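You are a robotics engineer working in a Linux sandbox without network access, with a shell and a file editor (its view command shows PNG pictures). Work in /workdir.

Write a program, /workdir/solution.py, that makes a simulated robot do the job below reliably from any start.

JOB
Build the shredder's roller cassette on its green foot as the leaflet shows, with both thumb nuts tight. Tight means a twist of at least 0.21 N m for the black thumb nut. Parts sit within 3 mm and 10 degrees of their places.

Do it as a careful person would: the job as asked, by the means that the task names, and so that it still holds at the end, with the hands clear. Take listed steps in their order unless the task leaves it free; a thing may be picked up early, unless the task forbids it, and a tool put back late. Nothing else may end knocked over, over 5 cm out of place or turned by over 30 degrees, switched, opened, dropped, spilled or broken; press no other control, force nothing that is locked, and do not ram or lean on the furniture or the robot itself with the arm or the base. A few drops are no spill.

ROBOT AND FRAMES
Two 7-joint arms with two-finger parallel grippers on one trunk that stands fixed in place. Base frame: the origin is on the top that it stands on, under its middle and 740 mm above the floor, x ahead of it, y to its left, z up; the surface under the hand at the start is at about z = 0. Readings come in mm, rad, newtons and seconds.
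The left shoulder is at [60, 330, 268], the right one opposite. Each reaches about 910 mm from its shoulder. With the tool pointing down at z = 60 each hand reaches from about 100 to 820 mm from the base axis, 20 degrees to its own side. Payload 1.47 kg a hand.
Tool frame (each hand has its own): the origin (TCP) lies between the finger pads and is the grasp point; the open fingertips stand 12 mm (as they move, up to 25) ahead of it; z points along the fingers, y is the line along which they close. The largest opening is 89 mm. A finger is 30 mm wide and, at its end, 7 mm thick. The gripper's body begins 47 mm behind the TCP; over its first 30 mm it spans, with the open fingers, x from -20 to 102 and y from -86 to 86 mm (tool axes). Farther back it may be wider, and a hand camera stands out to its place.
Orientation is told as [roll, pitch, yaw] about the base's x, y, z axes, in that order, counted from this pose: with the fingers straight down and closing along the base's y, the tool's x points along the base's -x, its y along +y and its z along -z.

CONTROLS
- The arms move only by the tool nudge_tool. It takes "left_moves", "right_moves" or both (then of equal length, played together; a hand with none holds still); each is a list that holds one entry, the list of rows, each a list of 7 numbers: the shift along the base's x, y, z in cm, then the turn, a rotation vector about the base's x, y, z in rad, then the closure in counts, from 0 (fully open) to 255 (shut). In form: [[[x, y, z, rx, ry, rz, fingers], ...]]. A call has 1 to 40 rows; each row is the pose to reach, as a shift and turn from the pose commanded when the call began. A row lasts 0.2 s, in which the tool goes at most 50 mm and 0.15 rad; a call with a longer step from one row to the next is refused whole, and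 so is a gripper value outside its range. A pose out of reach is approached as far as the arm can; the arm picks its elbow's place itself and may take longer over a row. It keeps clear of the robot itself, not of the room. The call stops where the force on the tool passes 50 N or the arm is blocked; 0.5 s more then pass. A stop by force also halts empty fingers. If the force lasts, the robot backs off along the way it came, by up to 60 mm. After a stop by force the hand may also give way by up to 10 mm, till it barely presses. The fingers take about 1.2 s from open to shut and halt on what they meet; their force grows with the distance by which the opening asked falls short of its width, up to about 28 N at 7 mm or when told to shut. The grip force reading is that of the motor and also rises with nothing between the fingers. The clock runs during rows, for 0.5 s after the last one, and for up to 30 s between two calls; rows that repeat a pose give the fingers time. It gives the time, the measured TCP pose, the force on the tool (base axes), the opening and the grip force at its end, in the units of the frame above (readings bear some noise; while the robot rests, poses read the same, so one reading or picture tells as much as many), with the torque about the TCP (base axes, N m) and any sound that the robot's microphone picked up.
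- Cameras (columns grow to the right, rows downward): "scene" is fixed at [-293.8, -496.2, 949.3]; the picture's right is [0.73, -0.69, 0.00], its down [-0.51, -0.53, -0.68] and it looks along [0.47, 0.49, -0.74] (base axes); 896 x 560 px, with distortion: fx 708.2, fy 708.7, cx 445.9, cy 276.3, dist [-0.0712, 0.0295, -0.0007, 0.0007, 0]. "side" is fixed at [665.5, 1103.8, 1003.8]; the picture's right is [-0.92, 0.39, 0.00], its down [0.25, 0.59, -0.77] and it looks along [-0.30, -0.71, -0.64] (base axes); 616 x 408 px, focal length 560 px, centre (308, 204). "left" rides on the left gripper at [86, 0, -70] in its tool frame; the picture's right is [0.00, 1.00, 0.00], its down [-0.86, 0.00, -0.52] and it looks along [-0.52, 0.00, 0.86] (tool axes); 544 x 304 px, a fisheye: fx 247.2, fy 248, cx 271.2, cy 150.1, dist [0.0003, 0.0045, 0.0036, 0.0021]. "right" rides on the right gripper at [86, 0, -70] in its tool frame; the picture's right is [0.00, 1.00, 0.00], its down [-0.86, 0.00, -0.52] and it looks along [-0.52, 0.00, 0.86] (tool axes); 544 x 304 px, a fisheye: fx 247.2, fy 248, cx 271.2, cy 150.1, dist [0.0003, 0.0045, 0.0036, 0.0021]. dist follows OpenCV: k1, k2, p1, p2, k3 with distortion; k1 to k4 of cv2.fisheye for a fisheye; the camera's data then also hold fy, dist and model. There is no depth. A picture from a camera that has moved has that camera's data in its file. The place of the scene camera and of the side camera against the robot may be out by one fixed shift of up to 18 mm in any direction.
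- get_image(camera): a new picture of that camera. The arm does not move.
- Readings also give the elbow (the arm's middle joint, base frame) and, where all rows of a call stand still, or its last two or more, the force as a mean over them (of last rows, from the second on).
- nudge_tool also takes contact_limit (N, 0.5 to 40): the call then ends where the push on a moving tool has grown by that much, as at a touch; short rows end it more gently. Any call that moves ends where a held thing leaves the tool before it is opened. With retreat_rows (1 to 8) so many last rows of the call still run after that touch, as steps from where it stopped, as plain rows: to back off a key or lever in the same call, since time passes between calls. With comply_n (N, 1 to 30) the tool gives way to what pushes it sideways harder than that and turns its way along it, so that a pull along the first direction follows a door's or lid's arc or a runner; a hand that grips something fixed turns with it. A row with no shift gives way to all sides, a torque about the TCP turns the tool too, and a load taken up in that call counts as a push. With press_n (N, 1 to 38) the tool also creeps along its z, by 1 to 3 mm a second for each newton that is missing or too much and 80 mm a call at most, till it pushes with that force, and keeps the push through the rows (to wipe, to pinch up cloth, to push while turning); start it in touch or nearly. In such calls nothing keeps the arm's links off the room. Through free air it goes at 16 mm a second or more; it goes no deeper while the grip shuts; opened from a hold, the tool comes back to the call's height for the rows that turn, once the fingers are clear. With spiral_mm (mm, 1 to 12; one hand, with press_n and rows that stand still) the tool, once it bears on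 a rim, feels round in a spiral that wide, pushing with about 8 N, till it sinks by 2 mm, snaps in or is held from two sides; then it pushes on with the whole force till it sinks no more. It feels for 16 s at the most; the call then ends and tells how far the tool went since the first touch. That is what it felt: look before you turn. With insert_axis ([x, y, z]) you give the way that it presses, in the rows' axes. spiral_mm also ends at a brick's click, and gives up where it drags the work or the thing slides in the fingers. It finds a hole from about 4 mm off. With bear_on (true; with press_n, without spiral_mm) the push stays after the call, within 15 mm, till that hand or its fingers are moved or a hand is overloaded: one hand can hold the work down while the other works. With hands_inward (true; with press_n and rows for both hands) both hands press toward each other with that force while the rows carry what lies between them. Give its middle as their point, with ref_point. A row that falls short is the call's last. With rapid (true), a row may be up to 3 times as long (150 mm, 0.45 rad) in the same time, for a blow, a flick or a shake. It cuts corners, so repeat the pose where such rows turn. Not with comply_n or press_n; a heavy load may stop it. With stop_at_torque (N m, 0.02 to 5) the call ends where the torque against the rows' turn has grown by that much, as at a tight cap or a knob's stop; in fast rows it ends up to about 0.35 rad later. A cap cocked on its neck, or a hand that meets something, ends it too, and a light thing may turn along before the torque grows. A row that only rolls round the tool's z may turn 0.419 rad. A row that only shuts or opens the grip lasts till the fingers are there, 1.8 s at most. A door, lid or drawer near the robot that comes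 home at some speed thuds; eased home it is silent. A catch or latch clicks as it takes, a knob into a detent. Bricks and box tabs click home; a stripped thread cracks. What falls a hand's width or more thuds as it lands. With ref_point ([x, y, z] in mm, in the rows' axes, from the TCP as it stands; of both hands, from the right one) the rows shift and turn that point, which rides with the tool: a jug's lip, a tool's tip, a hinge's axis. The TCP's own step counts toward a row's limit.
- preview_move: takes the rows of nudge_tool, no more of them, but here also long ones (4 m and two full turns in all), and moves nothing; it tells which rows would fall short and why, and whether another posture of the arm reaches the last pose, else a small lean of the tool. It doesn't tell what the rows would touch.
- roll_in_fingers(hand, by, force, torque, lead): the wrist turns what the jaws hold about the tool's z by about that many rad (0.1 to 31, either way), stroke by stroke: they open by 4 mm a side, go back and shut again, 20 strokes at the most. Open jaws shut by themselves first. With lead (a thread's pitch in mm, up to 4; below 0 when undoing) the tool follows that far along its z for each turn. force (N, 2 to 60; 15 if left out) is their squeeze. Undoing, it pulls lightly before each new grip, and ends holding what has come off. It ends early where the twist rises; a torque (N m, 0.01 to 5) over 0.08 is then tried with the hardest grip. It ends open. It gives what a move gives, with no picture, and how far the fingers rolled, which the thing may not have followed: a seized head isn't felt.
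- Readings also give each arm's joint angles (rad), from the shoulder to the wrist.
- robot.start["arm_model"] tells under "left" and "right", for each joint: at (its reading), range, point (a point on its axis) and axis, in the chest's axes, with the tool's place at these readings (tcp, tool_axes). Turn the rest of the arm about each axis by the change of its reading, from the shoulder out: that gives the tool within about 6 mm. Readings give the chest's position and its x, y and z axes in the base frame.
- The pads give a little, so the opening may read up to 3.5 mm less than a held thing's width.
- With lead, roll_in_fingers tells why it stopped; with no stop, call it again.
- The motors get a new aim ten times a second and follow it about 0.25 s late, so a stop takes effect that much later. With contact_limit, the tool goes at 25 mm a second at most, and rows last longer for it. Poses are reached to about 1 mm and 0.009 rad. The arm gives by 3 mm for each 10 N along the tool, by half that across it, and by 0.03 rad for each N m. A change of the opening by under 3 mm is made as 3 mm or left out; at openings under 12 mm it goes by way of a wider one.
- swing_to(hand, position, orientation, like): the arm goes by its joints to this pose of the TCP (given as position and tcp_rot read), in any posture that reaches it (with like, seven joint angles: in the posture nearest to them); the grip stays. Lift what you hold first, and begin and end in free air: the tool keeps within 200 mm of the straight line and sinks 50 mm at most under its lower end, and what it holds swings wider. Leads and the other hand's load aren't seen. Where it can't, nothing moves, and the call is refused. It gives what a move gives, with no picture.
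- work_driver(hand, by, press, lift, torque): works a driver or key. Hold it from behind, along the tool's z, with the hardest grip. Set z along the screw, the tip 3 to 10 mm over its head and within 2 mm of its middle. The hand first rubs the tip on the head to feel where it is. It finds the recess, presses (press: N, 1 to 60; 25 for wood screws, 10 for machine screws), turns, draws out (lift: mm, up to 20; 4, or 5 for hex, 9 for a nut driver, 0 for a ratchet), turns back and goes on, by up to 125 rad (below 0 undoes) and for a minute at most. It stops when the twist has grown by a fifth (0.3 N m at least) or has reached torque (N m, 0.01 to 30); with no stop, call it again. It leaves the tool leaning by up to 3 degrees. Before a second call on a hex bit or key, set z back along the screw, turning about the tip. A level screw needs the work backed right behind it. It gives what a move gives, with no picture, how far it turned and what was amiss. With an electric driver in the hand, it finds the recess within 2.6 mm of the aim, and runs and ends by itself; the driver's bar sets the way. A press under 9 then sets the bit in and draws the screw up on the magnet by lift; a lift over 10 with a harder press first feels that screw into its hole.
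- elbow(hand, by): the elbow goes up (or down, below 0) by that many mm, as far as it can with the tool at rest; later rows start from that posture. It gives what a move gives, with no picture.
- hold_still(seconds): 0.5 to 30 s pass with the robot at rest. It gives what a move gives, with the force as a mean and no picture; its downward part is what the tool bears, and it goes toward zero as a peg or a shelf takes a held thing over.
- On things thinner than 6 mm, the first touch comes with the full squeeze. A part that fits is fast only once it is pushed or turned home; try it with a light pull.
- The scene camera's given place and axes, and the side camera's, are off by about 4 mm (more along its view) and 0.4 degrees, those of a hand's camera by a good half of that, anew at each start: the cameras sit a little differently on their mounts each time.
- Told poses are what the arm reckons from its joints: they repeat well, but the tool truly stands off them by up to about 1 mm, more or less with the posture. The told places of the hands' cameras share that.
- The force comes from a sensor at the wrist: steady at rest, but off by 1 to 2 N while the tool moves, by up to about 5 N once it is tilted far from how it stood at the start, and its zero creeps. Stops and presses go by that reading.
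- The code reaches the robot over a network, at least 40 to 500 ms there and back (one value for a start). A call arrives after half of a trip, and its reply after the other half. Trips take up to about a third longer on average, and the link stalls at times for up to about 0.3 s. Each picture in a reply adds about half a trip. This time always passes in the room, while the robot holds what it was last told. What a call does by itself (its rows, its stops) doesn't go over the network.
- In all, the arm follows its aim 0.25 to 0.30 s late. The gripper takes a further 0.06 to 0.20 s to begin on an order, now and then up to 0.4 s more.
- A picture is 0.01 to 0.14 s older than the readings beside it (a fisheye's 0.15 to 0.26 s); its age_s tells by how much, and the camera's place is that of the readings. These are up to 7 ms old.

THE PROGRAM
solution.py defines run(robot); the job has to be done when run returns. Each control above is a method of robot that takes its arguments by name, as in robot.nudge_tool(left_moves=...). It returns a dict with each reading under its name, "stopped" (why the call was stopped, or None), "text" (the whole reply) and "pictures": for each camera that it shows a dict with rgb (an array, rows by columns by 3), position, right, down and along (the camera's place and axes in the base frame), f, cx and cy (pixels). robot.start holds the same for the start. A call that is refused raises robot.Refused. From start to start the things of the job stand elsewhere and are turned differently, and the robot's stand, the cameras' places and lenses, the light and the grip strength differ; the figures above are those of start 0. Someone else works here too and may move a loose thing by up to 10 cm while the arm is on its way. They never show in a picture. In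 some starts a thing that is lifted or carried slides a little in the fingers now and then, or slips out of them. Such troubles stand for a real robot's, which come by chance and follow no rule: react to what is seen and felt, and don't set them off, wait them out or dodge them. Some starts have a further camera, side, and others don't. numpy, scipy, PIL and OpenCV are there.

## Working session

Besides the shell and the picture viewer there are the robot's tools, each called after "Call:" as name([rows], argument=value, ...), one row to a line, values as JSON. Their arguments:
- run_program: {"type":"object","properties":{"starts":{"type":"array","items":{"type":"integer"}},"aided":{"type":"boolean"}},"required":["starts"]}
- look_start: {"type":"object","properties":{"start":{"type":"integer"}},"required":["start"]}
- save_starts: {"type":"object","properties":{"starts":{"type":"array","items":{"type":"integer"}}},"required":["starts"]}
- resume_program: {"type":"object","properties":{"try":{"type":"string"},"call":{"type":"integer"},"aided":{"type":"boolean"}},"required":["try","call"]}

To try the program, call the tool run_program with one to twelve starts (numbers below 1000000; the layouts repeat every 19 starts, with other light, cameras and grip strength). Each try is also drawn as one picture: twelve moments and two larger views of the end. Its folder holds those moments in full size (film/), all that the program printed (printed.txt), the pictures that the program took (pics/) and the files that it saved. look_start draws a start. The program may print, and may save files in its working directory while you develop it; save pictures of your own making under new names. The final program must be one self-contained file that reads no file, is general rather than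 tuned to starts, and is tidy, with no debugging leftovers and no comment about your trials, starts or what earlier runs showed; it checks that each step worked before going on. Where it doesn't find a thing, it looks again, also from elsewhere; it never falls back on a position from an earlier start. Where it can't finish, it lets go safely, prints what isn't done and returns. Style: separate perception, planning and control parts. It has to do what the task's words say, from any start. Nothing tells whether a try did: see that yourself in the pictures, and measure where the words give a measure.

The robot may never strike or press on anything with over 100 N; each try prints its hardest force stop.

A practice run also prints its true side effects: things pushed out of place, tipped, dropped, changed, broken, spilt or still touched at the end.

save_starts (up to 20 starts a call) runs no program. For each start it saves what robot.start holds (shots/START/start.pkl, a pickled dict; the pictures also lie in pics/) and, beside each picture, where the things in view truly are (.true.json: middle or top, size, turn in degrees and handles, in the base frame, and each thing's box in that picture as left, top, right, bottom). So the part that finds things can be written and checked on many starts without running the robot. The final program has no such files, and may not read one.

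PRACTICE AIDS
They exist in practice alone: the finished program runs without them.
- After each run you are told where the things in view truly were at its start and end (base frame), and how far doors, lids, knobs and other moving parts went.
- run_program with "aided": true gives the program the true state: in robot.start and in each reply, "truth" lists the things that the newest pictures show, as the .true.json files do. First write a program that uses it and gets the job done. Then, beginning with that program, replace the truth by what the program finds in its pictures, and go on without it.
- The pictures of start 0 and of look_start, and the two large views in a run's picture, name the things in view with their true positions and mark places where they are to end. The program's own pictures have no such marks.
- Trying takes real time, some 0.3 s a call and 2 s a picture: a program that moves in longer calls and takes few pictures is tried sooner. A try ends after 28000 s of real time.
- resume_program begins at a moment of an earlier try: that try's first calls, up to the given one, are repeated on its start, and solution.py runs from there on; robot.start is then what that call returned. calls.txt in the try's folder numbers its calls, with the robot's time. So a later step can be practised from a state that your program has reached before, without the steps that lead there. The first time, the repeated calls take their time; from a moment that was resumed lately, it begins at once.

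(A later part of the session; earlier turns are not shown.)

Call:
run_program(starts=[1020,1021,1022,1024,1025,1027,1028,1029,1032,1033], aided=true)

```text
start 1020: the program ran to its end; ended at 1483 s after 848 calls; force stops 0; side effects: none; picture: runs/068_start1020/film.png
truly, at the start (base frame, mm): cream gear middle [446.0, 65.0, 6.0], turned -172.0 degrees; cream gear middle [152.0, 454.0, 6.0], turned -161.0 degrees; black gear cover middle [111.0, -73.0, 4.0], turned 94.0 degrees; ribbed steel ring middle [304.0, 293.0, 6.0], turned -122.0 degrees; blue spacer middle [510.0, -372.0, 6.0], turned 26.0 degrees; ribbed steel ring middle [219.0, 150.0, 6.0], turned -20.0 degrees; blue spacer middle [324.0, -330.0, 6.0], turned -68.0 degrees; ribbed steel ring middle [231.0, 26.0, 6.0], turned 136.0 degrees; blue spacer middle [517.0, -184.0, 6.0], turned -60.0 degrees; ribbed steel ring middle [354.0, 538.0, 6.0], turned 81.0 degrees; blue spacer middle [434.0, 133.0, 6.0], turned 148.0 degrees; ribbed steel ring middle [517.0, 359.0, 6.0], turned -77.0 degrees; blue spacer middle [290.0, -128.0, 6.0], turned 86.0 degrees; green end plate middle [448.0, -187.0, 5.0], turned 86.0 degrees; bronze bush middle [278.0, 440.0, 9.0], turned -170.0 degrees; bronze bush middle [465.0, 210.0, 9.0], turned 54.0 degrees
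truly, at the end (base frame, mm): cream gear middle [330.0, 122.0, 24.0], turned -151.0 degrees; cream gear middle [330.0, 78.0, 24.0], turned 160.0 degrees; black gear cover middle [330.0, 100.0, 35.0], turned 90.0 degrees; ribbed steel ring middle [330.0, 122.0, 67.0], turned -150.0 degrees; blue spacer middle [330.0, 122.0, 78.0], turned 41.0 degrees; ribbed steel ring middle [330.0, 122.0, 89.0], turned -29.0 degrees; blue spacer middle [330.0, 78.0, 45.0], turned -49.0 degrees; ribbed steel ring middle [330.0, 122.0, 45.0], turned 91.0 degrees; blue spacer middle [330.0, 78.0, 89.0], turned 30.0 degrees; ribbed steel ring middle [330.0, 78.0, 56.0], turned 38.0 degrees; blue spacer middle [330.0, 121.0, 56.0], turned 149.0 degrees; ribbed steel ring middle [330.0, 78.0, 78.0], turned -81.0 degrees; blue spacer middle [330.0, 78.0, 67.0], turned 71.0 degrees; green end plate middle [330.0, 100.0, 101.0], turned 90.0 degrees; bronze bush middle [556.0, 109.0, 12.0], turned -85.0 degrees; bronze bush middle [533.0, 167.0, 11.0], turned 80.0 degrees
Trying again, as (practice drop).
Trying again, as (practice drop).
Trying again, as (practice drop).
Trying again, as (practice drop).
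Trying again, as (practice drop).
Trying again, as (practice drop).
Trying again, as there is no room around the bush.
Trying again, as the bush is no longer where it was.
Trying again, as the bush is no longer where it was.
Trying again, as the bush is no longer where it was.
Trying again, as the bush is no longer where it was.
Trying again, as the bush is no longer where it was.
Trying again, as the bush is no longer where it was.
Trying again, as the bush is no longer where it was.
Not done, as the bush could not be seated. Still to be fitted: bush, bush, thumb nut, thumb nut.
sim 1482 s, real 1147 s, cpu 100 s, 848 calls, 176 pics

start 1021: the program ran to its end; ended at 2221 s after 1238 calls; force stops 0; side effects: none; picture: runs/068_start1021/film.png
truly, at the start (base frame, mm): cream gear middle [135.0, 202.0, 6.0], turned -95.0 degrees; cream gear middle [369.0, 450.0, 6.0], turned -138.0 degrees; black gear cover middle [313.0, -76.0, 4.0], turned -79.0 degrees; ribbed steel ring middle [483.0, 284.0, 6.0], turned -80.0 degrees; blue spacer middle [110.0, 38.0, 6.0], turned -177.0 degrees; ribbed steel ring middle [315.0, 325.0, 6.0], turned 44.0 degrees; blue spacer middle [167.0, 93.0, 6.0], turned 24.0 degrees; ribbed steel ring middle [252.0, 419.0, 6.0], turned 160.0 degrees; blue spacer middle [358.0, -296.0, 6.0], turned -88.0 degrees; ribbed steel ring middle [475.0, 550.0, 6.0], turned -144.0 degrees; blue spacer middle [134.0, -146.0, 6.0], turned 4.0 degrees; ribbed steel ring middle [484.0, 463.0, 6.0], turned -3.0 degrees; blue spacer middle [229.0, -246.0, 6.0], turned -173.0 degrees; green end plate middle [561.0, -140.0, 5.0], turned 24.0 degrees; bronze bush middle [249.0, 151.0, 9.0], turned 146.0 degrees; bronze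 bush middle [498.0, 375.0, 9.0], turned -12.0 degrees
truly, at the end (base frame, mm): 
Trying again, as (practice drop).
Trying again, as (practice drop).
Trying again, as (practice drop).
Trying again, as (practice drop).
Trying again, as (practice drop).
Trying again, as (practice drop).
Trying again, as (practice drop).
Trying again, as the bush is no longer where it was.
Trying again, as the bush is no longer where it was.
Trying again, as the fingers missed the bush.
Trying again, as the bush is no longer where it was.
Trying again, as the fingers missed the bush.
Trying again, as the fingers missed the bush.
Trying again, as the fingers missed the bush.
Trying again, as the bush is no longer where it was.
Trying again, as the fingers missed the bush.
Trying again, as the fingers missed the bush.
Not done, as the bush could not be seated. Still to be fitted: bush, thumb nut, thumb nut.
The right hand may not be clear, as the right hand did not get where it was sent (None).
sim 2221 s, real 1638 s, cpu 133 s, 1238 calls, 230 pics

start 1022: the program ran to its end; ended at 1877 s after 1098 calls; force stops 0; side effects: none; picture: runs/068_start1022/film.png
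truly, at the start (base frame, mm): cream gear middle [278.0, -31.0, 6.0], turned 127.0 degrees; cream gear middle [222.0, 248.0, 6.0], turned 2.0 degrees; black gear cover middle [280.0, -162.0, 4.0], turned 13.0 degrees; ribbed steel ring middle [335.0, 538.0, 6.0], turned -18.0 degrees; blue spacer middle [492.0, -250.0, 6.0], turned -61.0 degrees; ribbed steel ring middle [197.0, 401.0, 6.0], turned 41.0 degrees; blue spacer middle [484.0, 70.0, 6.0], turned -6.0 degrees; ribbed steel ring middle [352.0, 395.0, 6.0], turned 113.0 degrees; blue spacer middle [216.0, 158.0, 6.0], turned -75.0 degrees; ribbed steel ring middle [470.0, 607.0, 6.0], turned -28.0 degrees; blue spacer middle [435.0, -71.0, 6.0], turned 84.0 degrees; ribbed steel ring middle [483.0, 413.0, 6.0], turned -108.0 degrees; blue spacer middle [496.0, -143.0, 6.0], turned -73.0 degrees; green end plate middle [400.0, 57.0, 5.0], turned 89.0 degrees; bronze bush middle [407.0, 304.0, 9.0], turned 96.0 degrees; bronze bush middle [417.0, 222.0, 9.0], turned 139.0 degrees
truly, at the end (base frame, mm): cream gear middle [330.0, 172.0, 24.0], turned 150.0 degrees; cream gear middle [330.0, 128.0, 24.0], turned -80.0 degrees; black gear cover middle [330.0, 150.0, 35.0], turned 90.0 degrees; ribbed steel ring middle [330.0, 128.0, 78.0], turned -82.0 degrees; blue spacer middle [330.0, 128.0, 67.0], turned -61.0 degrees; ribbed steel ring middle [330.0, 172.0, 89.0], turned 31.0 degrees; blue spacer middle [330.0, 172.0, 78.0], turned 20.0 degrees; ribbed steel ring middle [330.0, 172.0, 45.0], turned 90.0 degrees; blue spacer middle [330.0, 172.0, 56.0], turned -79.0 degrees; ribbed steel ring middle [330.0, 128.0, 56.0], turned -79.0 degrees; blue spacer middle [329.0, 128.0, 45.0], turned 74.0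 degrees; ribbed steel ring middle [330.0, 172.0, 67.0], turned -90.0 degrees; blue spacer middle [330.0, 128.0, 89.0], turned -74.0 degrees; green end plate middle [330.0, 150.0, 101.0], turned 90.0 degrees; bronze bush middle [497.0, 117.0, 9.0], turned 60.0 degrees; bronze bush middle [330.0, 172.0, 106.0], turned -81.0 degrees
Trying again, as (practice drop).
Trying again, as (practice drop).
Trying again, as (practice drop).
Trying again, as the left hand did not get where it was sent (stopped in row 11 (left hand): the held thing left the tool; the commanded pose is now the measured one).
Trying again, as (practice drop).
Trying again, as (practice drop).
Trying again, as (practice drop).
Trying again, as the left hand did not get where it was sent (stopped in row 9 (left hand): the held thing left the tool; the commanded pose is now the measured one).
Trying again, as (practice drop).
Trying again, as the fingers missed the bush.
Trying again, as the fingers missed the bush.
Trying again, as the fingers missed the bush.
Trying again, as the bush is no longer where it was.
Trying again, as the bush is no longer where it was.
Trying again, as the fingers missed the bush.
Trying again, as the fingers missed the bush.
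Trying again, as the fingers missed the bush.
Trying again, as the fingers missed the bush.
Trying again, as the fingers missed the bush.
Not done, as the bush could not be seated. Still to be fitted: bush, thumb nut, thumb nut.
sim 1877 s, real 1403 s, cpu 107 s, 1098 calls, 225 pics

start 1024: the program ran to its end; ended at 2711 s after 1465 calls; force stops 0; side effects: none; picture: runs/068_start1024/film.png
truly, at the start (base frame, mm): cream gear middle [445.0, 67.0, 6.0], turned -82.0 degrees; cream gear middle [379.0, 489.0, 6.0], turned 95.0 degrees; black gear cover middle [132.0, -93.0, 4.0], turned -119.0 degrees; ribbed steel ring middle [191.0, 224.0, 6.0], turned -161.0 degrees; blue spacer middle [404.0, 0.0, 6.0], turned 164.0 degrees; ribbed steel ring middle [186.0, 465.0, 6.0], turned 26.0 degrees; blue spacer middle [239.0, 84.0, 6.0], turned -148.0 degrees; ribbed steel ring middle [456.0, 386.0, 6.0], turned 163.0 degrees; blue spacer middle [385.0, -321.0, 6.0], turned -170.0 degrees; ribbed steel ring middle [279.0, 439.0, 6.0], turned 47.0 degrees; blue spacer middle [263.0, -141.0, 6.0], turned 74.0 degrees; ribbed steel ring middle [246.0, 342.0, 6.0], turned -73.0 degrees; blue spacer middle [374.0, -241.0, 6.0], turned -131.0 degrees; green end plate middle [504.0, -220.0, 5.0], turned -119.0 degrees; bronze bush middle [362.0, 311.0, 9.0], turned -61.0 degrees; bronze bush middle [443.0, 453.0, 9.0], turned -135.0 degrees
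truly, at the end (base frame, mm): cream gear middle [330.0, 128.0, 24.0], turned -21.0 degrees; cream gear middle [330.0, 172.0, 24.0], turned -90.0 degrees; black gear cover middle [330.0, 150.0, 35.0], turned -90.0 degrees; ribbed steel ring middle [330.0, 172.0, 89.0], turned -151.0 degrees; blue spacer middle [330.0, 128.0, 45.0], turned 162.0 degrees; ribbed steel ring middle [330.0, 128.0, 78.0], turned -19.0 degrees; blue spacer middle [330.0, 128.0, 89.0], turned -93.0 degrees; ribbed steel ring middle [330.0, 172.0, 45.0], turned 152.0 degrees; blue spacer middle [330.0, 172.0, 78.0], turned -119.0 degrees; ribbed steel ring middle [330.0, 128.0, 56.0], turned 39.0 degrees; blue spacer middle [329.0, 172.0, 56.0], turned 74.0 degrees; ribbed steel ring middle [330.0, 172.0, 67.0], turned -90.0 degrees; blue spacer middle [330.0, 128.0, 67.0], turned -132.0 degrees; green end plate middle [330.0, 150.0, 101.0], turned -90.0 degrees; bronze bush middle [330.0, 172.0, 106.0], turned -100.0 degrees; bronze bush middle [513.0, 303.0, 9.0], turned -178.0 degrees
Trying again, as (practice drop).
Trying again, as the fingers missed the gear.
Trying again, as the gear left the fingers.
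Trying again, as (practice drop).
Trying again, as (practice drop).
Trying again, as the fingers did not get down to the gear cover.
Trying again, as the fingers did not get down to the gear cover.
Trying again, as (practice drop).
Trying again, as (practice drop).
Trying again, as (practice drop).
Trying again, as (practice drop).
Trying again, as the fingers missed the bush.
Trying again, as the bush is no longer where it was.
Trying again, as the fingers missed the bush.
Trying again, as the fingers missed the bush.
Trying again, as the fingers missed the bush.
Trying again, as the fingers missed the bush.
Trying again, as the bush is no longer where it was.
Trying again, as the fingers missed the bush.
Trying again, as the fingers missed the bush.
Trying again, as the fingers missed the bush.
Not done, as the bush could not be seated. Still to be fitted: bush, thumb nut, thumb nut.
sim 2711 s, real 1878 s, cpu 161 s, 1465 calls, 298 pics

start 1025: the program ran to its end; ended at 3816 s after 2203 calls; force stops 0; side effects: none; picture: runs/068_start1025/film.png
truly, at the start (base frame, mm): cream gear middle [435.0, 305.0, 6.0], turned 82.0 degrees; cream gear middle [201.0, 81.0, 6.0], turned 2.0 degrees; black gear cover middle [283.0, -321.0, 4.0], turned -95.0 degrees; ribbed steel ring middle [170.0, 392.0, 6.0], turned 114.0 degrees; blue spacer middle [518.0, 25.0, 6.0], turned -73.0 degrees; ribbed steel ring middle [348.0, 267.0, 6.0], turned 150.0 degrees; blue spacer middle [270.0, -186.0, 6.0], turned 139.0 degrees; ribbed steel ring middle [417.0, 68.0, 6.0], turned -91.0 degrees; blue spacer middle [247.0, -122.0, 6.0], turned 154.0 degrees; ribbed steel ring middle [552.0, 405.0, 6.0], turned -66.0 degrees; blue spacer middle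 [175.0, -159.0, 6.0], turned 5.0 degrees; ribbed steel ring middle [252.0, 233.0, 6.0], turned -114.0 degrees; blue spacer middle [409.0, -376.0, 6.0], turned -74.0 degrees; green end plate middle [437.0, -204.0, 5.0], turned 106.0 degrees; bronze bush middle [320.0, 426.0, 9.0], turned 170.0 degrees; bronze bush middle [517.0, -57.0, 9.0], turned -18.0 degrees
truly, at the end (base frame, mm): cream gear middle [330.0, 28.0, 24.0], turned -20.0 degrees; cream gear middle [330.0, 72.0, 24.0], turned 29.0 degrees; black gear cover middle [330.0, 50.0, 35.0], turned -90.0 degrees; ribbed steel ring middle [330.0, 72.0, 89.0], turned 88.0 degrees; blue spacer middle [330.0, 28.0, 89.0], turned 13.0 degrees; ribbed steel ring middle [330.0, 72.0, 67.0], turned 149.0 degrees; blue spacer middle [330.0, 28.0, 45.0], turned 134.0 degrees; ribbed steel ring middle [330.0, 72.0, 45.0], turned -30.0 degrees; blue spacer middle [330.0, 28.0, 67.0], turned 154.0 degrees; ribbed steel ring middle [330.0, 28.0, 56.0], turned -139.0 degrees; blue spacer middle [330.0, 72.0, 78.0], turned -27.0 degrees; ribbed steel ring middle [330.0, 28.0, 78.0], turned 159.0 degrees; blue spacer middle [329.0, 72.0, 56.0], turned -58.0 degrees; green end plate middle [330.0, 50.0, 101.0], turned 90.0 degrees; bronze bush middle [330.0, 72.0, 106.0], turned 116.0 degrees; bronze bush middle [330.0, 28.0, 106.0], turned -159.0 degrees
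Trying again, as (practice drop).
Trying again, as (practice drop).
Trying again, as (practice drop).
Trying again, as (practice drop).
Trying again, as (practice drop).
Trying again, as (practice drop).
Trying again, as (practice drop).
Trying again, as (practice drop).
Trying again, as (practice drop).
Trying again, as the bush is no longer where it was.
Trying again, as (practice drop).
Trying again, as the bush is no longer where it was.
Trying again, as (practice drop).
Trying again, as (practice drop).
Trying again, as the left hand did not get where it was sent (stopped in row 21 (left hand): the held thing left the tool; the commanded pose is now the measured one).
Trying again, as (practice drop).
Trying again, as the fingers did not get down to the thumb nut.
A bush has left its seat.
Trying again, as (practice drop).
Trying again, as (practice drop).
Trying again, as (practice drop).
Trying again, as the thumb nut is no longer where it was.
Trying again, as the thumb nut is no longer where it was.
Trying again, as the thumb nut is no longer where it was.
Trying again, as the thumb nut is no longer where it was.
Trying again, as the fingers missed the thumb nut.
Trying again, as the thumb nut is no longer where it was.
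Trying again, as the fingers missed the thumb nut.
Not done, as the thumb nut could not be seated. Still to be fitted: thumb nut.
sim 3816 s, real 2657 s, cpu 208 s, 2203 calls, 460 pics

start 1027: the program ran to its end; ended at 1909 s after 1086 calls; force stops 0; side effects: none; picture: runs/068_start1027/film.png
truly, at the start (base frame, mm): cream gear middle [376.0, 214.0, 6.0], turned 78.0 degrees; cream gear middle [242.0, 281.0, 6.0], turned -6.0 degrees; black gear cover middle [361.0, -234.0, 4.0], turned 51.0 degrees; ribbed steel ring middle [339.0, 303.0, 6.0], turned 16.0 degrees; blue spacer middle [508.0, -23.0, 6.0], turned 115.0 degrees; ribbed steel ring middle [415.0, 55.0, 6.0], turned -178.0 degrees; blue spacer middle [287.0, -94.0, 6.0], turned 172.0 degrees; ribbed steel ring middle [266.0, 394.0, 6.0], turned -53.0 degrees; blue spacer middle [384.0, -73.0, 6.0], turned -112.0 degrees; ribbed steel ring middle [214.0, 158.0, 6.0], turned 73.0 degrees; blue spacer middle [495.0, -206.0, 6.0], turned -100.0 degrees; ribbed steel ring middle [428.0, 306.0, 6.0], turned 82.0 degrees; blue spacer middle [229.0, -161.0, 6.0], turned -25.0 degrees; green end plate middle [304.0, -457.0, 5.0], turned 105.0 degrees; bronze bush middle [447.0, 469.0, 9.0], turned 170.0 degrees; bronze bush middle [232.0, 64.0, 9.0], turned -48.0 degrees
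truly, at the end (base frame, mm): 
Trying again, as (practice drop).
Trying again, as (practice drop).
Trying again, as (practice drop).
Trying again, as (practice drop).
Trying again, as (practice drop).
Trying again, as (practice drop).
Trying again, as (practice drop).
Trying again, as the fingers missed the bush.
Trying again, as the bush is no longer where it was.
Trying again, as the fingers missed the bush.
Trying again, as the fingers missed the bush.
Trying again, as the fingers missed the bush.
Trying again, as the bush is no longer where it was.
Trying again, as the fingers missed the bush.
Trying again, as the fingers missed the bush.
Trying again, as the fingers missed the bush.
Trying again, as the bush is no longer where it was.
Not done, as the bush could not be seated. Still to be fitted: bush, thumb nut, thumb nut.
sim 1909 s, real 1426 s, cpu 117 s, 1086 calls, 220 pics

start 1028: the program ran to its end; ended at 2543 s after 1447 calls; force stops 0; side effects: none; picture: runs/068_start1028/film.png
truly, at the start (base frame, mm): cream gear middle [215.0, 314.0, 6.0], turned 169.0 degrees; cream gear middle [193.0, 532.0, 6.0], turned -143.0 degrees; black gear cover middle [120.0, -93.0, 4.0], turned -91.0 degrees; ribbed steel ring middle [104.0, 484.0, 6.0], turned 30.0 degrees; blue spacer middle [228.0, -161.0, 6.0], turned -35.0 degrees; ribbed steel ring middle [348.0, 302.0, 6.0], turned 157.0 degrees; blue spacer middle [399.0, 63.0, 6.0], turned 70.0 degrees; ribbed steel ring middle [401.0, 499.0, 6.0], turned -55.0 degrees; blue spacer middle [233.0, -352.0, 6.0], turned 144.0 degrees; ribbed steel ring middle [394.0, 411.0, 6.0], turned 90.0 degrees; blue spacer middle [275.0, -107.0, 6.0], turned 168.0 degrees; ribbed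 steel ring middle [197.0, 161.0, 6.0], turned 44.0 degrees; blue spacer middle [510.0, -163.0, 6.0], turned -90.0 degrees; green end plate middle [377.0, -162.0, 5.0], turned -87.0 degrees; bronze bush middle [248.0, -19.0, 9.0], turned 105.0 degrees; bronze bush middle [203.0, -13.0, 9.0], turned 71.0 degrees
truly, at the end (base frame, mm): 
Trying again, as (practice drop).
Trying again, as the gear is no longer where it was.
Trying again, as (practice drop).
Trying again, as (practice drop).
Trying again, as (practice drop).
Trying again, as (practice drop).
Trying again, as (practice drop).
Trying again, as (practice drop).
Trying again, as (practice drop).
Trying again, as (practice drop).
Trying again, as the bush is no longer where it was.
Trying again, as the fingers missed the bush.
Trying again, as the bush is no longer where it was.
Trying again, as the bush is no longer where it was.
Trying again, as the bush is no longer where it was.
Trying again, as the fingers missed the bush.
Trying again, as the bush is no longer where it was.
Trying again, as the bush is no longer where it was.
Not done, as the bush could not be seated. Still to be fitted: bush, thumb nut, thumb nut.
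sim 2543 s, real 1824 s, cpu 149 s, 1447 calls, 274 pics

start 1029: the program ran to its end; ended at 4286 s after 2914 calls; force stops 0; side effects: none; picture: runs/068_start1029/film.png
truly, at the start (base frame, mm): cream gear middle [241.0, 199.0, 6.0], turned -145.0 degrees; cream gear middle [296.0, 406.0, 6.0], turned 98.0 degrees; black gear cover middle [359.0, -282.0, 4.0], turned -101.0 degrees; ribbed steel ring middle [286.0, 486.0, 6.0], turned -93.0 degrees; blue spacer middle [102.0, -208.0, 6.0], turned 49.0 degrees; ribbed steel ring middle [418.0, 227.0, 6.0], turned 43.0 degrees; blue spacer middle [162.0, -107.0, 6.0], turned 89.0 degrees; ribbed steel ring middle [99.0, 193.0, 6.0], turned -136.0 degrees; blue spacer middle [391.0, -133.0, 6.0], turned 28.0 degrees; ribbed steel ring middle [448.0, 396.0, 6.0], turned -78.0 degrees; blue spacer middle [163.0, 42.0, 6.0], turned -80.0 degrees; ribbed steel ring middle [607.0, 295.0, 6.0], turned -102.0 degrees; blue spacer middle [425.0, -18.0, 6.0], turned -156.0 degrees; green end plate middle [511.0, -323.0, 5.0], turned -96.0 degrees; bronze bush middle [192.0, 303.0, 9.0], turned 106.0 degrees; bronze bush middle [478.0, 19.0, 9.0], turned -37.0 degrees
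truly, at the end (base frame, mm): cream gear middle [330.0, 28.0, 24.0], turned -139.0 degrees; cream gear middle [330.0, 72.0, 24.0], turned 90.0 degrees; black gear cover middle [330.0, 50.0, 35.0], turned -90.0 degrees; ribbed steel ring middle [330.0, 72.0, 67.0], turned -152.0 degrees; blue spacer middle [330.0, 27.0, 89.0], turned 6.0 degrees; ribbed steel ring middle [330.0, 72.0, 45.0], turned 30.0 degrees; blue spacer middle [330.0, 72.0, 78.0], turned 90.0 degrees; ribbed steel ring middle [330.0, 72.0, 89.0], turned -150.0 degrees; blue spacer middle [329.0, 28.0, 45.0], turned 29.0 degrees; ribbed steel ring middle [330.0, 28.0, 56.0], turned -81.0 degrees; blue spacer middle [330.0, 72.0, 56.0], turned -64.0 degrees; ribbed steel ring middle [330.0, 28.0, 78.0], turned 99.0 degrees; blue spacer middle [330.0, 28.0, 67.0], turned -156.0 degrees; green end plate middle [330.0, 50.0, 101.0], turned -90.0 degrees; bronze bush middle [330.0, 72.0, 106.0], turned -63.0 degrees; bronze bush middle [382.0, -19.0, 12.0], turned 6.0 degrees
Trying again, as (practice drop).
Trying again, as (practice drop).
Trying again, as (practice drop).
Trying again, as (practice drop).
Trying again, as (practice drop).
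Trying again, as (practice drop).
Trying again, as (practice drop).
Trying again, as no bush is in sight and in reach.
Trying again, as no bush is in sight and in reach.
Trying again, as no bush is in sight and in reach.
Trying again, as no bush is in sight and in reach.
Trying again, as no bush is in sight and in reach.
Trying again, as no bush is in sight and in reach.
Trying again, as no bush is in sight and in reach.
Trying again, as no bush is in sight and in reach.
Trying again, as no bush is in sight and in reach.
Trying again, as no bush is in sight and in reach.
Not done, as the bush could not be seated. Still to be fitted: bush, thumb nut, thumb nut.
sim 4286 s, real 3054 s, cpu 373 s, 2914 calls, 743 pics

start 1032: the program ran to its end; ended at 2278 s after 1330 calls; force stops 0; side effects: none; picture: runs/068_start1032/film.png
truly, at the start (base frame, mm): cream gear middle [475.0, 154.0, 6.0], turned -90.0 degrees; cream gear middle [275.0, 199.0, 6.0], turned 132.0 degrees; black gear cover middle [234.0, -235.0, 4.0], turned 51.0 degrees; ribbed steel ring middle [186.0, 308.0, 6.0], turned -166.0 degrees; blue spacer middle [565.0, -234.0, 6.0], turned -116.0 degrees; ribbed steel ring middle [158.0, 27.0, 6.0], turned -97.0 degrees; blue spacer middle [435.0, -14.0, 6.0], turned 9.0 degrees; ribbed steel ring middle [370.0, 220.0, 6.0], turned -85.0 degrees; blue spacer middle [506.0, -60.0, 6.0], turned 18.0 degrees; ribbed steel ring middle [568.0, 410.0, 6.0], turned 112.0 degrees; blue spacer middle [239.0, -19.0, 6.0], turned -4.0 degrees; ribbed steel ring middle [389.0, 373.0, 6.0], turned 66.0 degrees; blue spacer middle [562.0, -302.0, 6.0], turned 146.0 degrees; green end plate middle [429.0, -159.0, 5.0], turned -98.0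 degrees; bronze bush middle [302.0, 372.0, 9.0], turned 130.0 degrees; bronze bush middle [179.0, 432.0, 9.0], turned 111.0 degrees
truly, at the end (base frame, mm): 
Trying again, as (practice drop).
Trying again, as (practice drop).
Trying again, as (practice drop).
Trying again, as (practice drop).
Trying again, as (practice drop).
Trying again, as (practice drop).
Trying again, as (practice drop).
Trying again, as (practice drop).
Trying again, as (practice drop).
Trying again, as (practice drop).
Trying again, as the bush is no longer where it was.
Trying again, as the fingers missed the bush.
Trying again, as the fingers missed the bush.
Trying again, as the bush is no longer where it was.
Trying again, as the fingers missed the bush.
Trying again, as the fingers missed the bush.
Trying again, as the bush is no longer where it was.
Not done, as the bush could not be seated. Still to be fitted: bush, thumb nut, thumb nut.
sim 2278 s, real 1671 s, cpu 135 s, 1330 calls, 266 pics

start 1033: the program ran to its end; ended at 2667 s after 1555 calls; force stops 0; side effects: none; picture: runs/068_start1033/film.png
truly, at the start (base frame, mm): cream gear middle [447.0, 406.0, 6.0], turned 132.0 degrees; cream gear middle [652.0, 267.0, 6.0], turned 133.0 degrees; black gear cover middle [11.0, 174.0, 4.0], turned 141.0 degrees; ribbed steel ring middle [488.0, 582.0, 6.0], turned 61.0 degrees; blue spacer middle [56.0, -101.0, 6.0], turned -13.0 degrees; ribbed steel ring middle [312.0, 534.0, 6.0], turned -35.0 degrees; blue spacer middle [218.0, 295.0, 6.0], turned 121.0 degrees; ribbed steel ring middle [610.0, 395.0, 6.0], turned 94.0 degrees; blue spacer middle [158.0, 166.0, 6.0], turned -92.0 degrees; ribbed steel ring middle [642.0, 553.0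, 6.0], turned -98.0 degrees; blue spacer middle [200.0, 119.0, 6.0], turned -63.0 degrees; ribbed steel ring middle [283.0, 351.0, 6.0], turned 160.0 degrees; blue spacer middle [131.0, -2.0, 6.0], turned 134.0 degrees; green end plate middle [240.0, -176.0, 5.0], turned -44.0 degrees; bronze bush middle [559.0, 442.0, 9.0], turned 121.0 degrees; bronze bush middle [371.0, 387.0, 9.0], turned 166.0 degrees
truly, at the end (base frame, mm): 
Trying again, as (practice drop).
Trying again, as the fingers missed the gear.
Trying again, as (practice drop).
Trying again, as (practice drop).
Trying again, as (practice drop).
Trying again, as (practice drop).
Trying again, as (practice drop).
Trying again, as (practice drop).
Trying again, as there is no room around the bush.
Trying again, as the fingers missed the bush.
Trying again, as the bush is no longer where it was.
Trying again, as the fingers missed the bush.
Trying again, as the fingers missed the bush.
Trying again, as the fingers missed the bush.
Trying again, as the fingers missed the bush.
Trying again, as the bush is no longer where it was.
Trying again, as the fingers missed the bush.
Trying again, as the fingers missed the bush.
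Trying again, as the bush is no longer where it was.
Trying again, as the bush is no longer where it was.
Trying again, as the fingers missed the bush.
Trying again, as the fingers missed the bush.
Trying again, as the bush is no longer where it was.
Trying again, as the bush is no longer where it was.
Not done, as the bush could not be seated. Still to be fitted: bush, thumb nut, thumb nut.
sim 2667 s, real 1910 s, cpu 164 s, 1555 calls, 322 pics
```

```bash
cd /workdir; n=$(grep -n "STEP bush -22" runs/068_start1022/log.txt | head -1 | cut -d: -f1); tail -n +$n runs/068_start1022/log.txt | grep -v "pic \|elbow\|parked" | cut -c1-170 | head -70
```

```text
STEP bush -22 97 1409.80
  TRUST bush [490.08 112.9    0.     0.     0.     0.  ] 10
    truth bronze bush [496.0, 114.0, 9.0] 59.00 180 tcp [490.8 112.7  97.6]
  closer [490.32 113.71   0.     0.     0.     0.  ] [490.32 113.71  35.39   0.26   0.  ] 39 4.00
  grip 16.1 16.5 [-0.12 -0.41  0.51 -0.   -0.  ]
PRINT Trying again, as the fingers missed the bush.
STEP bush -22 97 1427.60
  rise [490.2  113.3   35.8    0.26  -0.  ] [490.2  113.3  165.     0.26  -0.  ]
    truth green end plate [330.0, 150.0, 101.0] 90.00 0 tcp [330.2 150.4 174.9]
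    truth green end plate [330.0, 150.0, 101.0] 90.00 0 tcp [330.  150.5 175.5]
    truth green end plate [330.0, 150.0, 101.0] 90.00 0 tcp [330.4 150.  175.1]
    truth green end plate [330.0, 150.0, 101.0] 90.00 0 tcp [330.3 150.2 174.6]
  CASE 11 False
  TRUST bush [496.17 115.33   0.     0.     0.     0.  ] 2
    truth bronze bush [496.0, 115.0, 9.0] 59.00 180 tcp [496.1 115.1  96.9]
  closer [491.69 116.88   0.     0.     0.     0.  ] [491.69 116.88  35.39  -0.26   0.  ] 39 5.43
  grip 16.1 16.3 [ 0.31 -0.18 -0.29 -0.   -0.  ]
PRINT Trying again, as the fingers missed the bush.
STEP bush -22 97 1481.30
  rise [492.   116.7   35.1   -0.27  -0.  ] [492.   116.7  165.    -0.27  -0.  ]
    truth green end plate [330.0, 150.0, 101.0] 90.00 0 tcp [330.6 150.5 174.3]
    truth green end plate [330.0, 150.0, 101.0] 90.00 0 tcp [330.3 150.7 175.5]
    truth green end plate [330.0, 150.0, 101.0] 90.00 0 tcp [330.6 149.9 175.2]
    truth green end plate [330.0, 150.0, 101.0] 90.00 0 tcp [330.  150.6 174.6]
  CASE 12 False
  TRUST bush [495.65 115.92   0.     0.     0.     0.  ] 2
  closer [489.1  109.08   0.     0.     0.     0.  ] [487.26 107.24  39.41   0.79  -0.44] 39 9.98
  grip 14.3 1.0 [ 0.34 -0.24  0.49  0.   -0.  ]
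PRINT Trying again, as the fingers missed the bush.
STEP bush -22 97 1540.10
  rise [487.5  107.1   39.6    0.79  -0.44] [487.5  107.1  165.     0.79  -0.44]
  CASE 13 False
  TRUST bush [496.21 116.46   0.     0.     0.     0.  ] 2
PRINT Trying again, as the bush is no longer where it was.
STEP bush -22 97 1581.20
  rise [488.6  108.1   98.7    0.79  -0.22] [488.6  108.1  165.     0.79  -0.22]
  CASE 14 False
  TRUST bush [496.03 116.43   0.     0.     0.     0.  ] 2
PRINT Trying again, as the bush is no longer where it was.
STEP bush -22 97 1622.80
  rise [468.3   88.7   91.4    0.79  -0.58] [468.3   88.7  165.     0.79  -0.58]
  CASE 15 False
  TRUST bush [496.76 116.78   0.     0.     0.     0.  ] 2
  closer [495.4  115.54   0.     0.     0.     0.  ] [490.27 110.41  39.36   3.93   0.66] 39 10.77
  grip 16.1 17.0 [-0.07  0.39  0.34  0.    0.  ]
PRINT Trying again, as the fingers missed the bush.
STEP bush -22 97 1667.60
  rise [490.2  110.8   39.6    3.93   0.66] [490.2  110.8  165.     3.93   0.66]
    truth green end plate [330.0, 150.0, 101.0] 90.00 0 tcp [330.5 150.1 175.1]
    truth green end plate [330.0, 150.0, 101.0] 90.00 0 tcp [330.  150.4 175.3]
    truth green end plate [330.0, 150.0, 101.0] 90.00 0 tcp [330.5 150.5 175. ]
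    truth green end plate [330.0, 150.0, 101.0] 90.00 0 tcp [330.6 150.2 174.8]
  CASE 16 False
  TRUST bush [495.97 116.57   0.     0.     0.     0.  ] 2
    truth bronze bush [496.0, 116.0, 9.0] 60.00 180 tcp [495.3 116.6  96.9]
  closer [491.35 116.61   0.     0.     0.     0.  ] [491.35 116.61  35.39   0.     0.  ] 39 10.07
  grip 16.1 16.8 [ 0.35 -0.21  0.01  0.    0.  ]
PRINT Trying again, as the fingers missed the bush.
STEP bush -22 97 1720.90
  rise [491.7 116.4  35.4   0.    0. ] [491.7 116.4 165.    0.    0. ]
    truth green end plate [330.0, 150.0, 101.0] 90.00 0 tcp [329.9 150.3 175.1]
    truth green end plate [330.0, 150.0, 101.0] 90.00 0 tcp [330.8 150.  175.3]
    truth green end plate [330.0, 150.0, 101.0] 90.00 0 tcp [330.3 150.1 174.8]
    truth green end plate [330.0, 150.0, 101.0] 90.00 0 tcp [330.5 150.4 174.9]
  CASE 17 False
  TRUST bush [495.93 116.54   0.     0.     0.     0.  ] 2
  closer [495.5 116.4   0.    0.    0.    0. ] [494.2  114.15  39.41   4.19   0.44] 39 10.82
  grip 16.1 16.5 [ 0.1  -0.15  0.09  0.   -0.  ]
PRINT Trying again, as the fingers missed the bush.
STEP bush -22 97 1763.30
```

```bash
cd /workdir; sed -n '/^class Part/,$p' src/3_find.py
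```

```text
class Part:
    """A part that was seen: from how far at the nearest, how often, and whether it is certain how it lies."""
    kind: Kind
    place: np.ndarray
    distance: float = 0.0
    sightings: int = 1
    certain: bool = False

    @property
    def flat(self):
        """Whether it lies on the bench the right way up."""
        return not self.place[[2, 4, 5]].any()


def outline_of(kind, place, margin=0.0, z=0.0):
    """Points around a thing at this place, that far outside it and that high above its underside."""
    radius = kind.width / 2 + margin
    return put(rectangle((radius, kind.length / 2 + margin), z) if kind.length else rim(radius, z), place)[0]


def face_of(kind, place):
    """Points on the top face of a thing at this place."""
    return outline_of(kind, place, -min(8, (kind.width - kind.bore) / 4), kind.height)


def top_view(picture, height, cell):
    """The picture's colours on a level plane, as far as the camera looks down steeply enough."""
    grid = ground_grid(picture.position[:2] - 480, picture.position[:2] + 480, cell, height)
    steep = np.linalg.norm(grid[..., :2] - picture.position[:2], axis=-1) < 1.45 * picture.position[2]
    return picture.at(picture.colours, grid) * steep, grid[..., :2]


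def patches_of(colours, colour, cell):
    """Where a top view has this colour, with bores and other small gaps filled."""
    patches = cv2.morphologyEx(np.minimum(colours & colour, 1), cv2.MORPH_CLOSE, disc(1))
    _, gaps, stats, _ = cv2.connectedComponentsWithStats(1 - patches, connectivity=4)
    return patches | (stats[:, cv2.CC_STAT_AREA] * cell ** 2 < 600)[gaps]


def round_patches(picture, kinds):
    """The kinds and rough places of round patches that have a part's colour and size."""
    colours, grid = top_view(picture, 9, 2)
    for kind in kinds:
        depth = cv2.distanceTransform(patches_of(colours, kind.colour, 2), cv2.DIST_L2, 5) * 4 / kind.width
        cores = (depth > 0.7) & (depth < 1.45) & (depth > cv2.dilate(depth, disc(kind.width / 4)) - 0.1)
        _, _, stats, middles = cv2.connectedComponentsWithStats(cores.astype(np.uint8))
        for (_, _, *size, _), middle in zip(stats[1:], middles[1:]):
            if max(size) < 0.35 * kind.width:
                yield kind, np.array([*grid[0, 0] + 2 * middle[::-1], 0, 0, 0, 0])


def bar_patches(picture, kinds):
    """The kinds and rough places of bars that fill a patch of their colour and stand out from it."""
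    colours, grid = top_view(picture, 9, 4)
    around = ground_grid((-112, -112), (113, 113), 4)[..., :2]
    for kind in kinds:
        patches = patches_of(colours, kind.colour, 4)
        _, _, stats, _ = cv2.connectedComponentsWithStats(patches)
        for left, top, columns, rows, area in stats[1:]:
            if not 0.6 < 16 * area / (kind.width * kind.length) < 4:
                continue
            crop, trials = np.s_[top:top + rows, left:left + columns], []
            for yaw in deg(np.arange(0, 180, 4)):
                beyond = box_distance(around, (0, 0, yaw, kind.width / 2, kind.length / 2))
                inside, band = beyond == 0, (beyond > 2) & (beyond < 14)
                merit = cv2.filter2D(patches[crop].astype(np.float32), -1, inside / inside.sum() - band / band.sum(),
                                     borderType=cv2.BORDER_CONSTANT)
                trials.append((merit.max(), *grid[crop].reshape(-1, 2)[merit.argmax()], 0, yaw, 0, 0))
            if max(trials)[0] > 0.5:
                yield kind, np.array(max(trials)[1:])


def fit_flat(picture, kind, guess):
    steps = np.arange(-6, 6.1, 1.5)
    turns = deg(np.arange(-30, 30, 4)) if kind.hexagon else deg([-3, 0, 3]) if kind.length else [0]
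    return fit_part([picture], kind, guess, lattice((X, steps), (Y, steps), (YAW, turns)),
                    np.array([5 * X, 5 * Y, 0.1 * YAW]))


def fit_on_bench(picture, kind, guess):
    """The place of a part that lies flat near a guess, or None, and how well it shows."""
    place, agreement = fit_flat(picture, kind, guess)
    if (agreement < 0.55 or picture.share(kind.colour, face_of(kind, place)) < 0.6
            or picture.share(WOOD, outline_of(kind, place, 12, kind.height / 2)) < 0.45):
        return None, 0.0
    return place, agreement


def find_parts(picture):
    """The parts that lie flat on the bench in this picture."""
    parts = []
    for kind, guess in [*round_patches(picture, DISCS), *bar_patches(picture, BARS)]:
        place, agreement = fit_on_bench(picture, kind, guess)
        if place is not None and np.mean(picture.at(picture.usable, outline_of(kind, place, 3))) > 0.88:
            parts.append((agreement, Part(kind, place, np.linalg.norm(place[:3] - picture.position))))
    return [part for agreement, part in parts
            if not any(more > agreement and apart(other.place, part.place) < 15 for more, other in parts)]


def find_foot(picture):
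    """The rough place of the bare foot, taken to face the robot, or None."""
    for _, guess in bar_patches(picture, [FOOT]):
        steps = np.arange(-12, 12.1, 2)
        trials = guess + lattice((X, steps), (Y, steps), (YAW, deg(np.arange(-6, 6.1, 2))))
        edges = visible(foot_edges, picture, guess)
        if len(edges) < 50:
            continue
        contrast = picture.contrast(*put(edges, trials)).mean(1)
        place = trials[contrast.argmax()]
        if contrast.max() > 0.4 and picture.share(WOOD, outline_of(FOOT, place, 20, 9)) > 0.5:
            ahead = heading(0) + heading(polar((0, 0), place)[0])
            place[3] = wrap(place[3] + np.pi * (heading(place[3]) @ ahead < 0))
            return place
    return None


def label_showing(pictures, foot):
    """From 0 to 1: how pale the strip looks where a foot at this place has its label; 0.3 if it isn't seen."""
    strip = np.array([(-FOOT_HALF[0], y, z, 0, -1, 0) for y in range(-45, 46, 3) for z in (3, 5, 7)])
    return max((picture.share(BRIGHT, put(strip, foot)[0]) for picture in pictures
                if facing(strip, (picture.position - foot[:3]) @ turn_of(foot)).min() > 0.12), default=0.3)


def fit_in_hand(picture, kind, guess, yaw):
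    """The place of a held part, or None. The part may have slid or tipped between the pads.

    One picture tells little about the distance, so the plainest account of it is preferred.
    """
    forward, sideways = heading(yaw) @ [X, Y], heading(yaw + np.pi / 2) @ [X, Y]
    pitch = heading(yaw + np.pi / 2) @ [LEAN_X, LEAN_Y]
    across, along = (forward + Z) / 2, (forward - Z) / 2
    slack = [(sideways, (-1.2, 0, 1.2)), (YAW, deg([-4, 0, 4]) if kind.hexagon else [0])]
    accounts = [(0, [(across, (-1.2, 0, 1.2))]),
                (0.08, [(Z, np.arange(-11, 9))]),
                (0.08, [(forward, np.arange(-14, 15))]),
                (0.16, [(Z, np.arange(-10, 9)), (forward, np.arange(-10, 11, 2))]),
                (0.16, [(Z, np.arange(-8, 9)), (pitch, deg(np.arange(-15, 16, 3)))])]
    fits = []
    for doubt, moves in accounts:
        place, agreement = fit_part([picture], kind, guess, lattice(*slack, *moves),
                                    np.array([2 * across, 0.25 * along, sideways, 0.05 * YAW, 0.01 * pitch]))
        fits.append((agreement - doubt, place))
    merit, place = max(fits, key=lambda fit: fit[0])
    note("  in hand", np.array([fit[0] for fit in fits]), (place - guess) @ np.array([forward, sideways, Z, YAW * 57.3, pitch * 57.3]).T)  #D
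    return place if merit > 0.35 else None


def pins_of(foot, z):
    """Points around each shaft and each post from this height up."""
    return [put(np.vstack([rim(6.5, z, y), rim(5, POST_TOP, y)]), foot)[0]
            for y in (SHAFT_Y, -SHAFT_Y, POST_Y, -POST_Y)]


def fit_on_pins(pictures, foot, seat):
    """The place of a part that sits in a seat or hangs above it, and how well it shows. A bar may hang askew.

    It takes more than one picture to tell how the part stands in its play.
    """
    kind, home = seat.kind, seat_place(foot, seat)
    pictures = [picture.without(pins_of(foot, seat.z + kind.height)) for picture in pictures]
    askew, play = heading(foot[3]) @ [LEAN_X, LEAN_Y], 1.2 if len(pictures) > 1 else 0.3
    slack = [(askew, deg(range(-4, 5, 2)))] if kind.length else [(X, (0, -play, play)), (Y, (0, -play, play))]
    slack += [(YAW, deg((0, -4, 4, -8, 8)))] * (kind is GEAR)
    place, agreement = fit_part(pictures, kind, home, lattice((Z, np.arange(-5, POST_TOP + 2 - seat.z, 0.5)), *slack),
                                np.array([play * X, play * Y, 3 * Z, 0.03 * YAW, 0.01 * askew]))
    share = np.mean([picture.share(kind.colour, face_of(kind, place)) for picture in pictures])
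    note("  on pins", len(pictures), agreement, share, place[:3] - home[:3], np.degrees(place @ askew))  #D
    return place, agreement * (share > 0.6)


@cache
def stand_points():
    """Points all over the sides of the robot's stand."""
    ground = ground_grid((-240, -410), (140, 411), 4)
    return np.vstack([ground[abs(box_distance(ground[..., :2], body) - body.rounding) < 3] + (0, 0, z)
                      for body in STAND for z in np.arange(0, min(body.top, SHOULDER_Z), 4)])


def stray_spots(views, kind, grid, least):
    """The middles of the lumps, in a grid of points 4 mm apart, that get so many votes as a stray part."""
    votes = np.array([picture.at(evidence, grid) for picture, evidence in views])
    lumps, count = ndimage.label((votes.sum(0) >= least) & (votes.min(0) > -1))
    spots = []
    for lump in (lumps == index for index in range(1, count + 1)):
        if 16 * len(np.unique(grid[lump][:, :2], axis=0)) > 6 * kind.width:
            weights = 4 ** votes.sum(0)[lump]
            spots.append((weights.sum(), np.average(grid[lump], 0, weights)))
    return [middle for _, middle in sorted(spots, key=lambda spot: -spot[0])]


def likeness(views, kind, place):
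    """How well the outline of a part at this place covers the evidence; it should not float or sink."""
    blocks, areas = blocks_of(kind, place), []
    for picture, evidence in views:
        drawn = np.zeros(evidence.shape, np.uint8)
        for corners in picture.project(blocks):
            cv2.fillConvexPoly(drawn, cv2.convexHull((16 * corners).astype(np.int32)), 1, shift=4)
        areas.append(evidence[drawn > 0].sum() * (apart(place, picture.position, 3) / picture.focal[0]) ** 2)
    lowest, full = blocks[..., 2].min(), kind.width * (kind.length or 0.8 * kind.width)
    return np.mean(areas) / full + 0.05 * min(lowest, 0) - 0.004 * min(lowest, 12)


def fit_stray(views, kind, spot):
    """The place of a part that may lie any way up near a spot, or None."""
    def place_at(numbers):
        place = numbers * (1, 1, 1, 0.04, 0.04, 0.04)
        return place - np.r_[turn_of(place)[:, 2] * (kind.waist + kind.height) / 2, 0, 0, 0]

    def climb(numbers, steps):
        best = likeness(views, kind, place_at(numbers))
        for step, way in product(steps, [X, Y, Z, LEAN_X, LEAN_Y, YAW][:5 + bool(kind.length)]):
            for change in (step * way, -step * way):
                while (merit := likeness(views, kind, place_at(numbers + change))) > best:
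                    best, numbers = merit, numbers + change
        return best, numbers

    if kind.length:
        turns = [(yaw, 0, 0) for yaw in deg(np.arange(0, 180, 15))]
    else:
        turns = [(0, 0, 0), (0, np.pi, 0)] + [(0, *lean * heading(bearing))
                                             for lean in (0.5, np.pi / 2) for bearing in deg(np.arange(0, 360, 45))]
    rough = sorted((climb(np.r_[spot, np.divide(turn, 0.04)], (4, 2)) for turn in turns), key=lambda fit: -fit[0])
    fine = sorted((climb(numbers, (4, 2, 2, 1, 1, 0.5)) for _, numbers in rough[:5]), key=lambda fit: -fit[0])
    note("  stray", kind.name, spot, " ".join(f"{m:.2f}/{place_at(n)[2]:.0f}/{np.degrees(np.arccos(turn_of(place_at(n))[2, 2].clip(-1, 1))):.0f}" for m, n in fine))  #D
    return place_at(fine[0][1]) if fine[0][0] > 0.35 else None


def level_if_seen_so(pictures, kind, place):
    """The place level on the bench near this one, either way up, if the edges in all views agree; else this one."""
    upright = np.r_[blocks_of(kind, place)[0].mean(0)[:2], 0, place[3], 0, 0]
    accounts = [(0.7, place)]
    for guess in [upright, upright + kind.height * Z + np.pi * LEAN_X][:1 + bool(kind.waist)]:
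        places, agreements = zip(*(fit_flat(picture, kind, guess) for picture in pictures))
        spread = np.mean([apart(seen, np.median(places, axis=0)) for seen in places])
        accounts.append((np.mean(agreements) - 0.08 * spread, places[np.argmax(agreements)]))
    note("  level?", np.array([account[0] for account in accounts]))  #D
    return max(accounts, key=lambda account: account[0])[1]


class Bench:
    """What the pictures have told of the bench: its bare stretches, the foot and the parts."""

    CELL = 4
    LEVELS = (0, 50, 90, 140)

    def __init__(self):
        self.grid = ground_grid((-300, -1100), (1100, 1100), self.CELL)
        self.clear = np.zeros((len(self.LEVELS), *self.grid.shape[:2]), np.uint8)
        self.foot = None
        self.loose = []
        self.built = {}

    def note_wood(self, picture, doubt=0):
        """Marks the cells, at each level, through which the picture sees the bench top."""
        wood = cv2.morphologyEx((picture.colours == WOOD).astype(np.uint8), cv2.MORPH_OPEN, disc(3))
        for index, level in enumerate(self.LEVELS):
            if level < picture.position[2] - 60:
                self.clear[index:] |= cv2.erode(picture.at(wood, self.grid + (0, 0, level)), disc(doubt / self.CELL))

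    def note_parts(self, picture):
        """Forgets the parts in whose place the picture shows wood, and enters those that it shows."""
        self.loose = [part for part in self.loose if apart(part.place, picture.position) > 1.2 * picture.position[2]
                      or picture.share(WOOD, face_of(part.kind, part.place) - (0, 0, 4)) < 0.8]
        for part in find_parts(picture):
            if self.is_taken(part.place):
                continue
            twins = [old for old in self.loose if apart(old.place, part.place) < 0.7 * part.kind.width
                     or old.kind is part.kind and not old.sightings and apart(old.place, part.place) < old.kind.length]
            if any(old.certain and not old.flat for old in twins):
                continue
            same = [old for old in twins if old.kind is part.kind and apart(old.place, part.place) < 14]
            nearest = min([part] + same, key=lambda seen: seen.distance - 30 * (seen is part))
            nearest.sightings = 1 + sum(old.sightings for old in same)
            nearest.certain = any(old.certain for old in same)
            if same or not any(old.distance < part.distance - 100 for old in twins):
                self.loose = [old for old in self.loose if old not in twins] + [nearest]
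                if nearest.sightings > 1:
                    self.note_low(nearest.kind, nearest.place, 14)

    def note_low(self, kind, place, margin):
        """What hides the wood here is a known thing and not a tall one."""
        body = body_of(kind, place)
        self.clear |= box_distance(self.grid[..., :2], body) < body.rounding + margin

    def note_foot(self, place):
        self.foot = place
        self.loose = [part for part in self.loose if not self.is_taken(part.place)]
        self.note_low(FOOT, place, 36)

    def is_taken(self, places):
        """Whether the robot or the foot stands there, so that no loose part can lie flat."""
        return np.any([box_distance(places[..., :2], body) < body.rounding + 8
                       for body in STAND + self.foot_bodies()[:2]], axis=0)

    def foot_bodies(self):
        if self.foot is None:
            return []
        x, y, _, yaw = self.foot[:4]
        return [body_of(FOOT, self.foot), Body(x, y, yaw, 15, 122, 0, 8)] + [
            Body(*self.foot[:2] + side * along * heading(yaw + np.pi / 2), 0, 0, 0, 8, top)
            for along, _, top in PINS for side in (1, -1)]

    def evidence(self, picture, kind):
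        """The picture, and per pixel: 1 for a part of this kind that isn't known yet, down to -1 for bare wood.

        Only the open bench counts: the leaflet and the robot's stand have the parts' colours too.
        """
        known = [part for part in self.loose if part.certain or part.kind is not kind and part.sightings > 1]
        alike = [block for part in [*known, *self.built.values(), Part(FOOT, self.foot)]
                 if part.kind.colour | kind.colour in (kind.colour, BLACK | BRIGHT)
                 for block in blocks_of(part.kind, part.place)]
        alike += pins_of(self.foot, max([FOOT_TOP] + [seat.z for seat in self.built]))
        open_bench = picture.covered_by(self.grid[self.clear[0] > 0]) > picture.covered_by(stand_points())
        colours = picture.colours * picture.without(alike).usable * open_bench
        rules = [colours & kind.colour > 0, colours == WOOD, np.isin(colours, (BRIGHT, BLUE, GREEN, BRONZE))]
        return picture, np.select(rules, [1, -1, -0.4]).astype(np.float32)

    def suspects(self, pictures, kind):
        """Spots where these pictures show a kind's colour on what was bare bench."""
        grid = self.grid + (0, 0, 10)
        too_far = np.all([np.linalg.norm(grid[..., :2] - base, axis=-1) > REACH for base in BASES.values()], axis=0)
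        grid[(self.clear[0] == 0) | self.is_taken(grid) | too_far, 2] = 2000
        return stray_spots([self.evidence(picture, kind) for picture in pictures], kind, grid, 0.5) if pictures else []

    def note_stray(self, pictures, kind, spot):
        """Enters the part that close views of a spot show there, however it lies; tells whether they do."""
        views = [self.evidence(picture, kind) for picture in pictures]
        grid = np.stack([ground_grid(spot[:2] - 110, spot[:2] + 110, 4, z) for z in range(2, 135, 4)])
        for middle in stray_spots(views, kind, grid, 1.5)[:2]:
            place = fit_stray(views, kind, middle)
            if place is not None and (blocks_of(kind, place)[..., 2].min() < 25 or apart(place, self.foot) < 150):
                part = Part(kind, level_if_seen_so(pictures, kind, place), 250, 2, certain=True)
                self.loose = [old for old in self.loose if old.certain or apart(old.place, middle) > 25] + [part]
                self.note_low(kind, part.place, 14)
                return True
        return False

    def doubt(self, kind, spot):
        """It is no longer certain how a part at this spot lies, or that it is there: any new sighting counts more."""
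        for part in self.parts(kind):
            if apart(part.place, spot) < 20:
                part.certain, part.sightings, part.distance = False, 0, np.inf

    def parts(self, kind, certain=True):
        return [part for part in self.loose if part.kind is kind and part.certain == certain]
```

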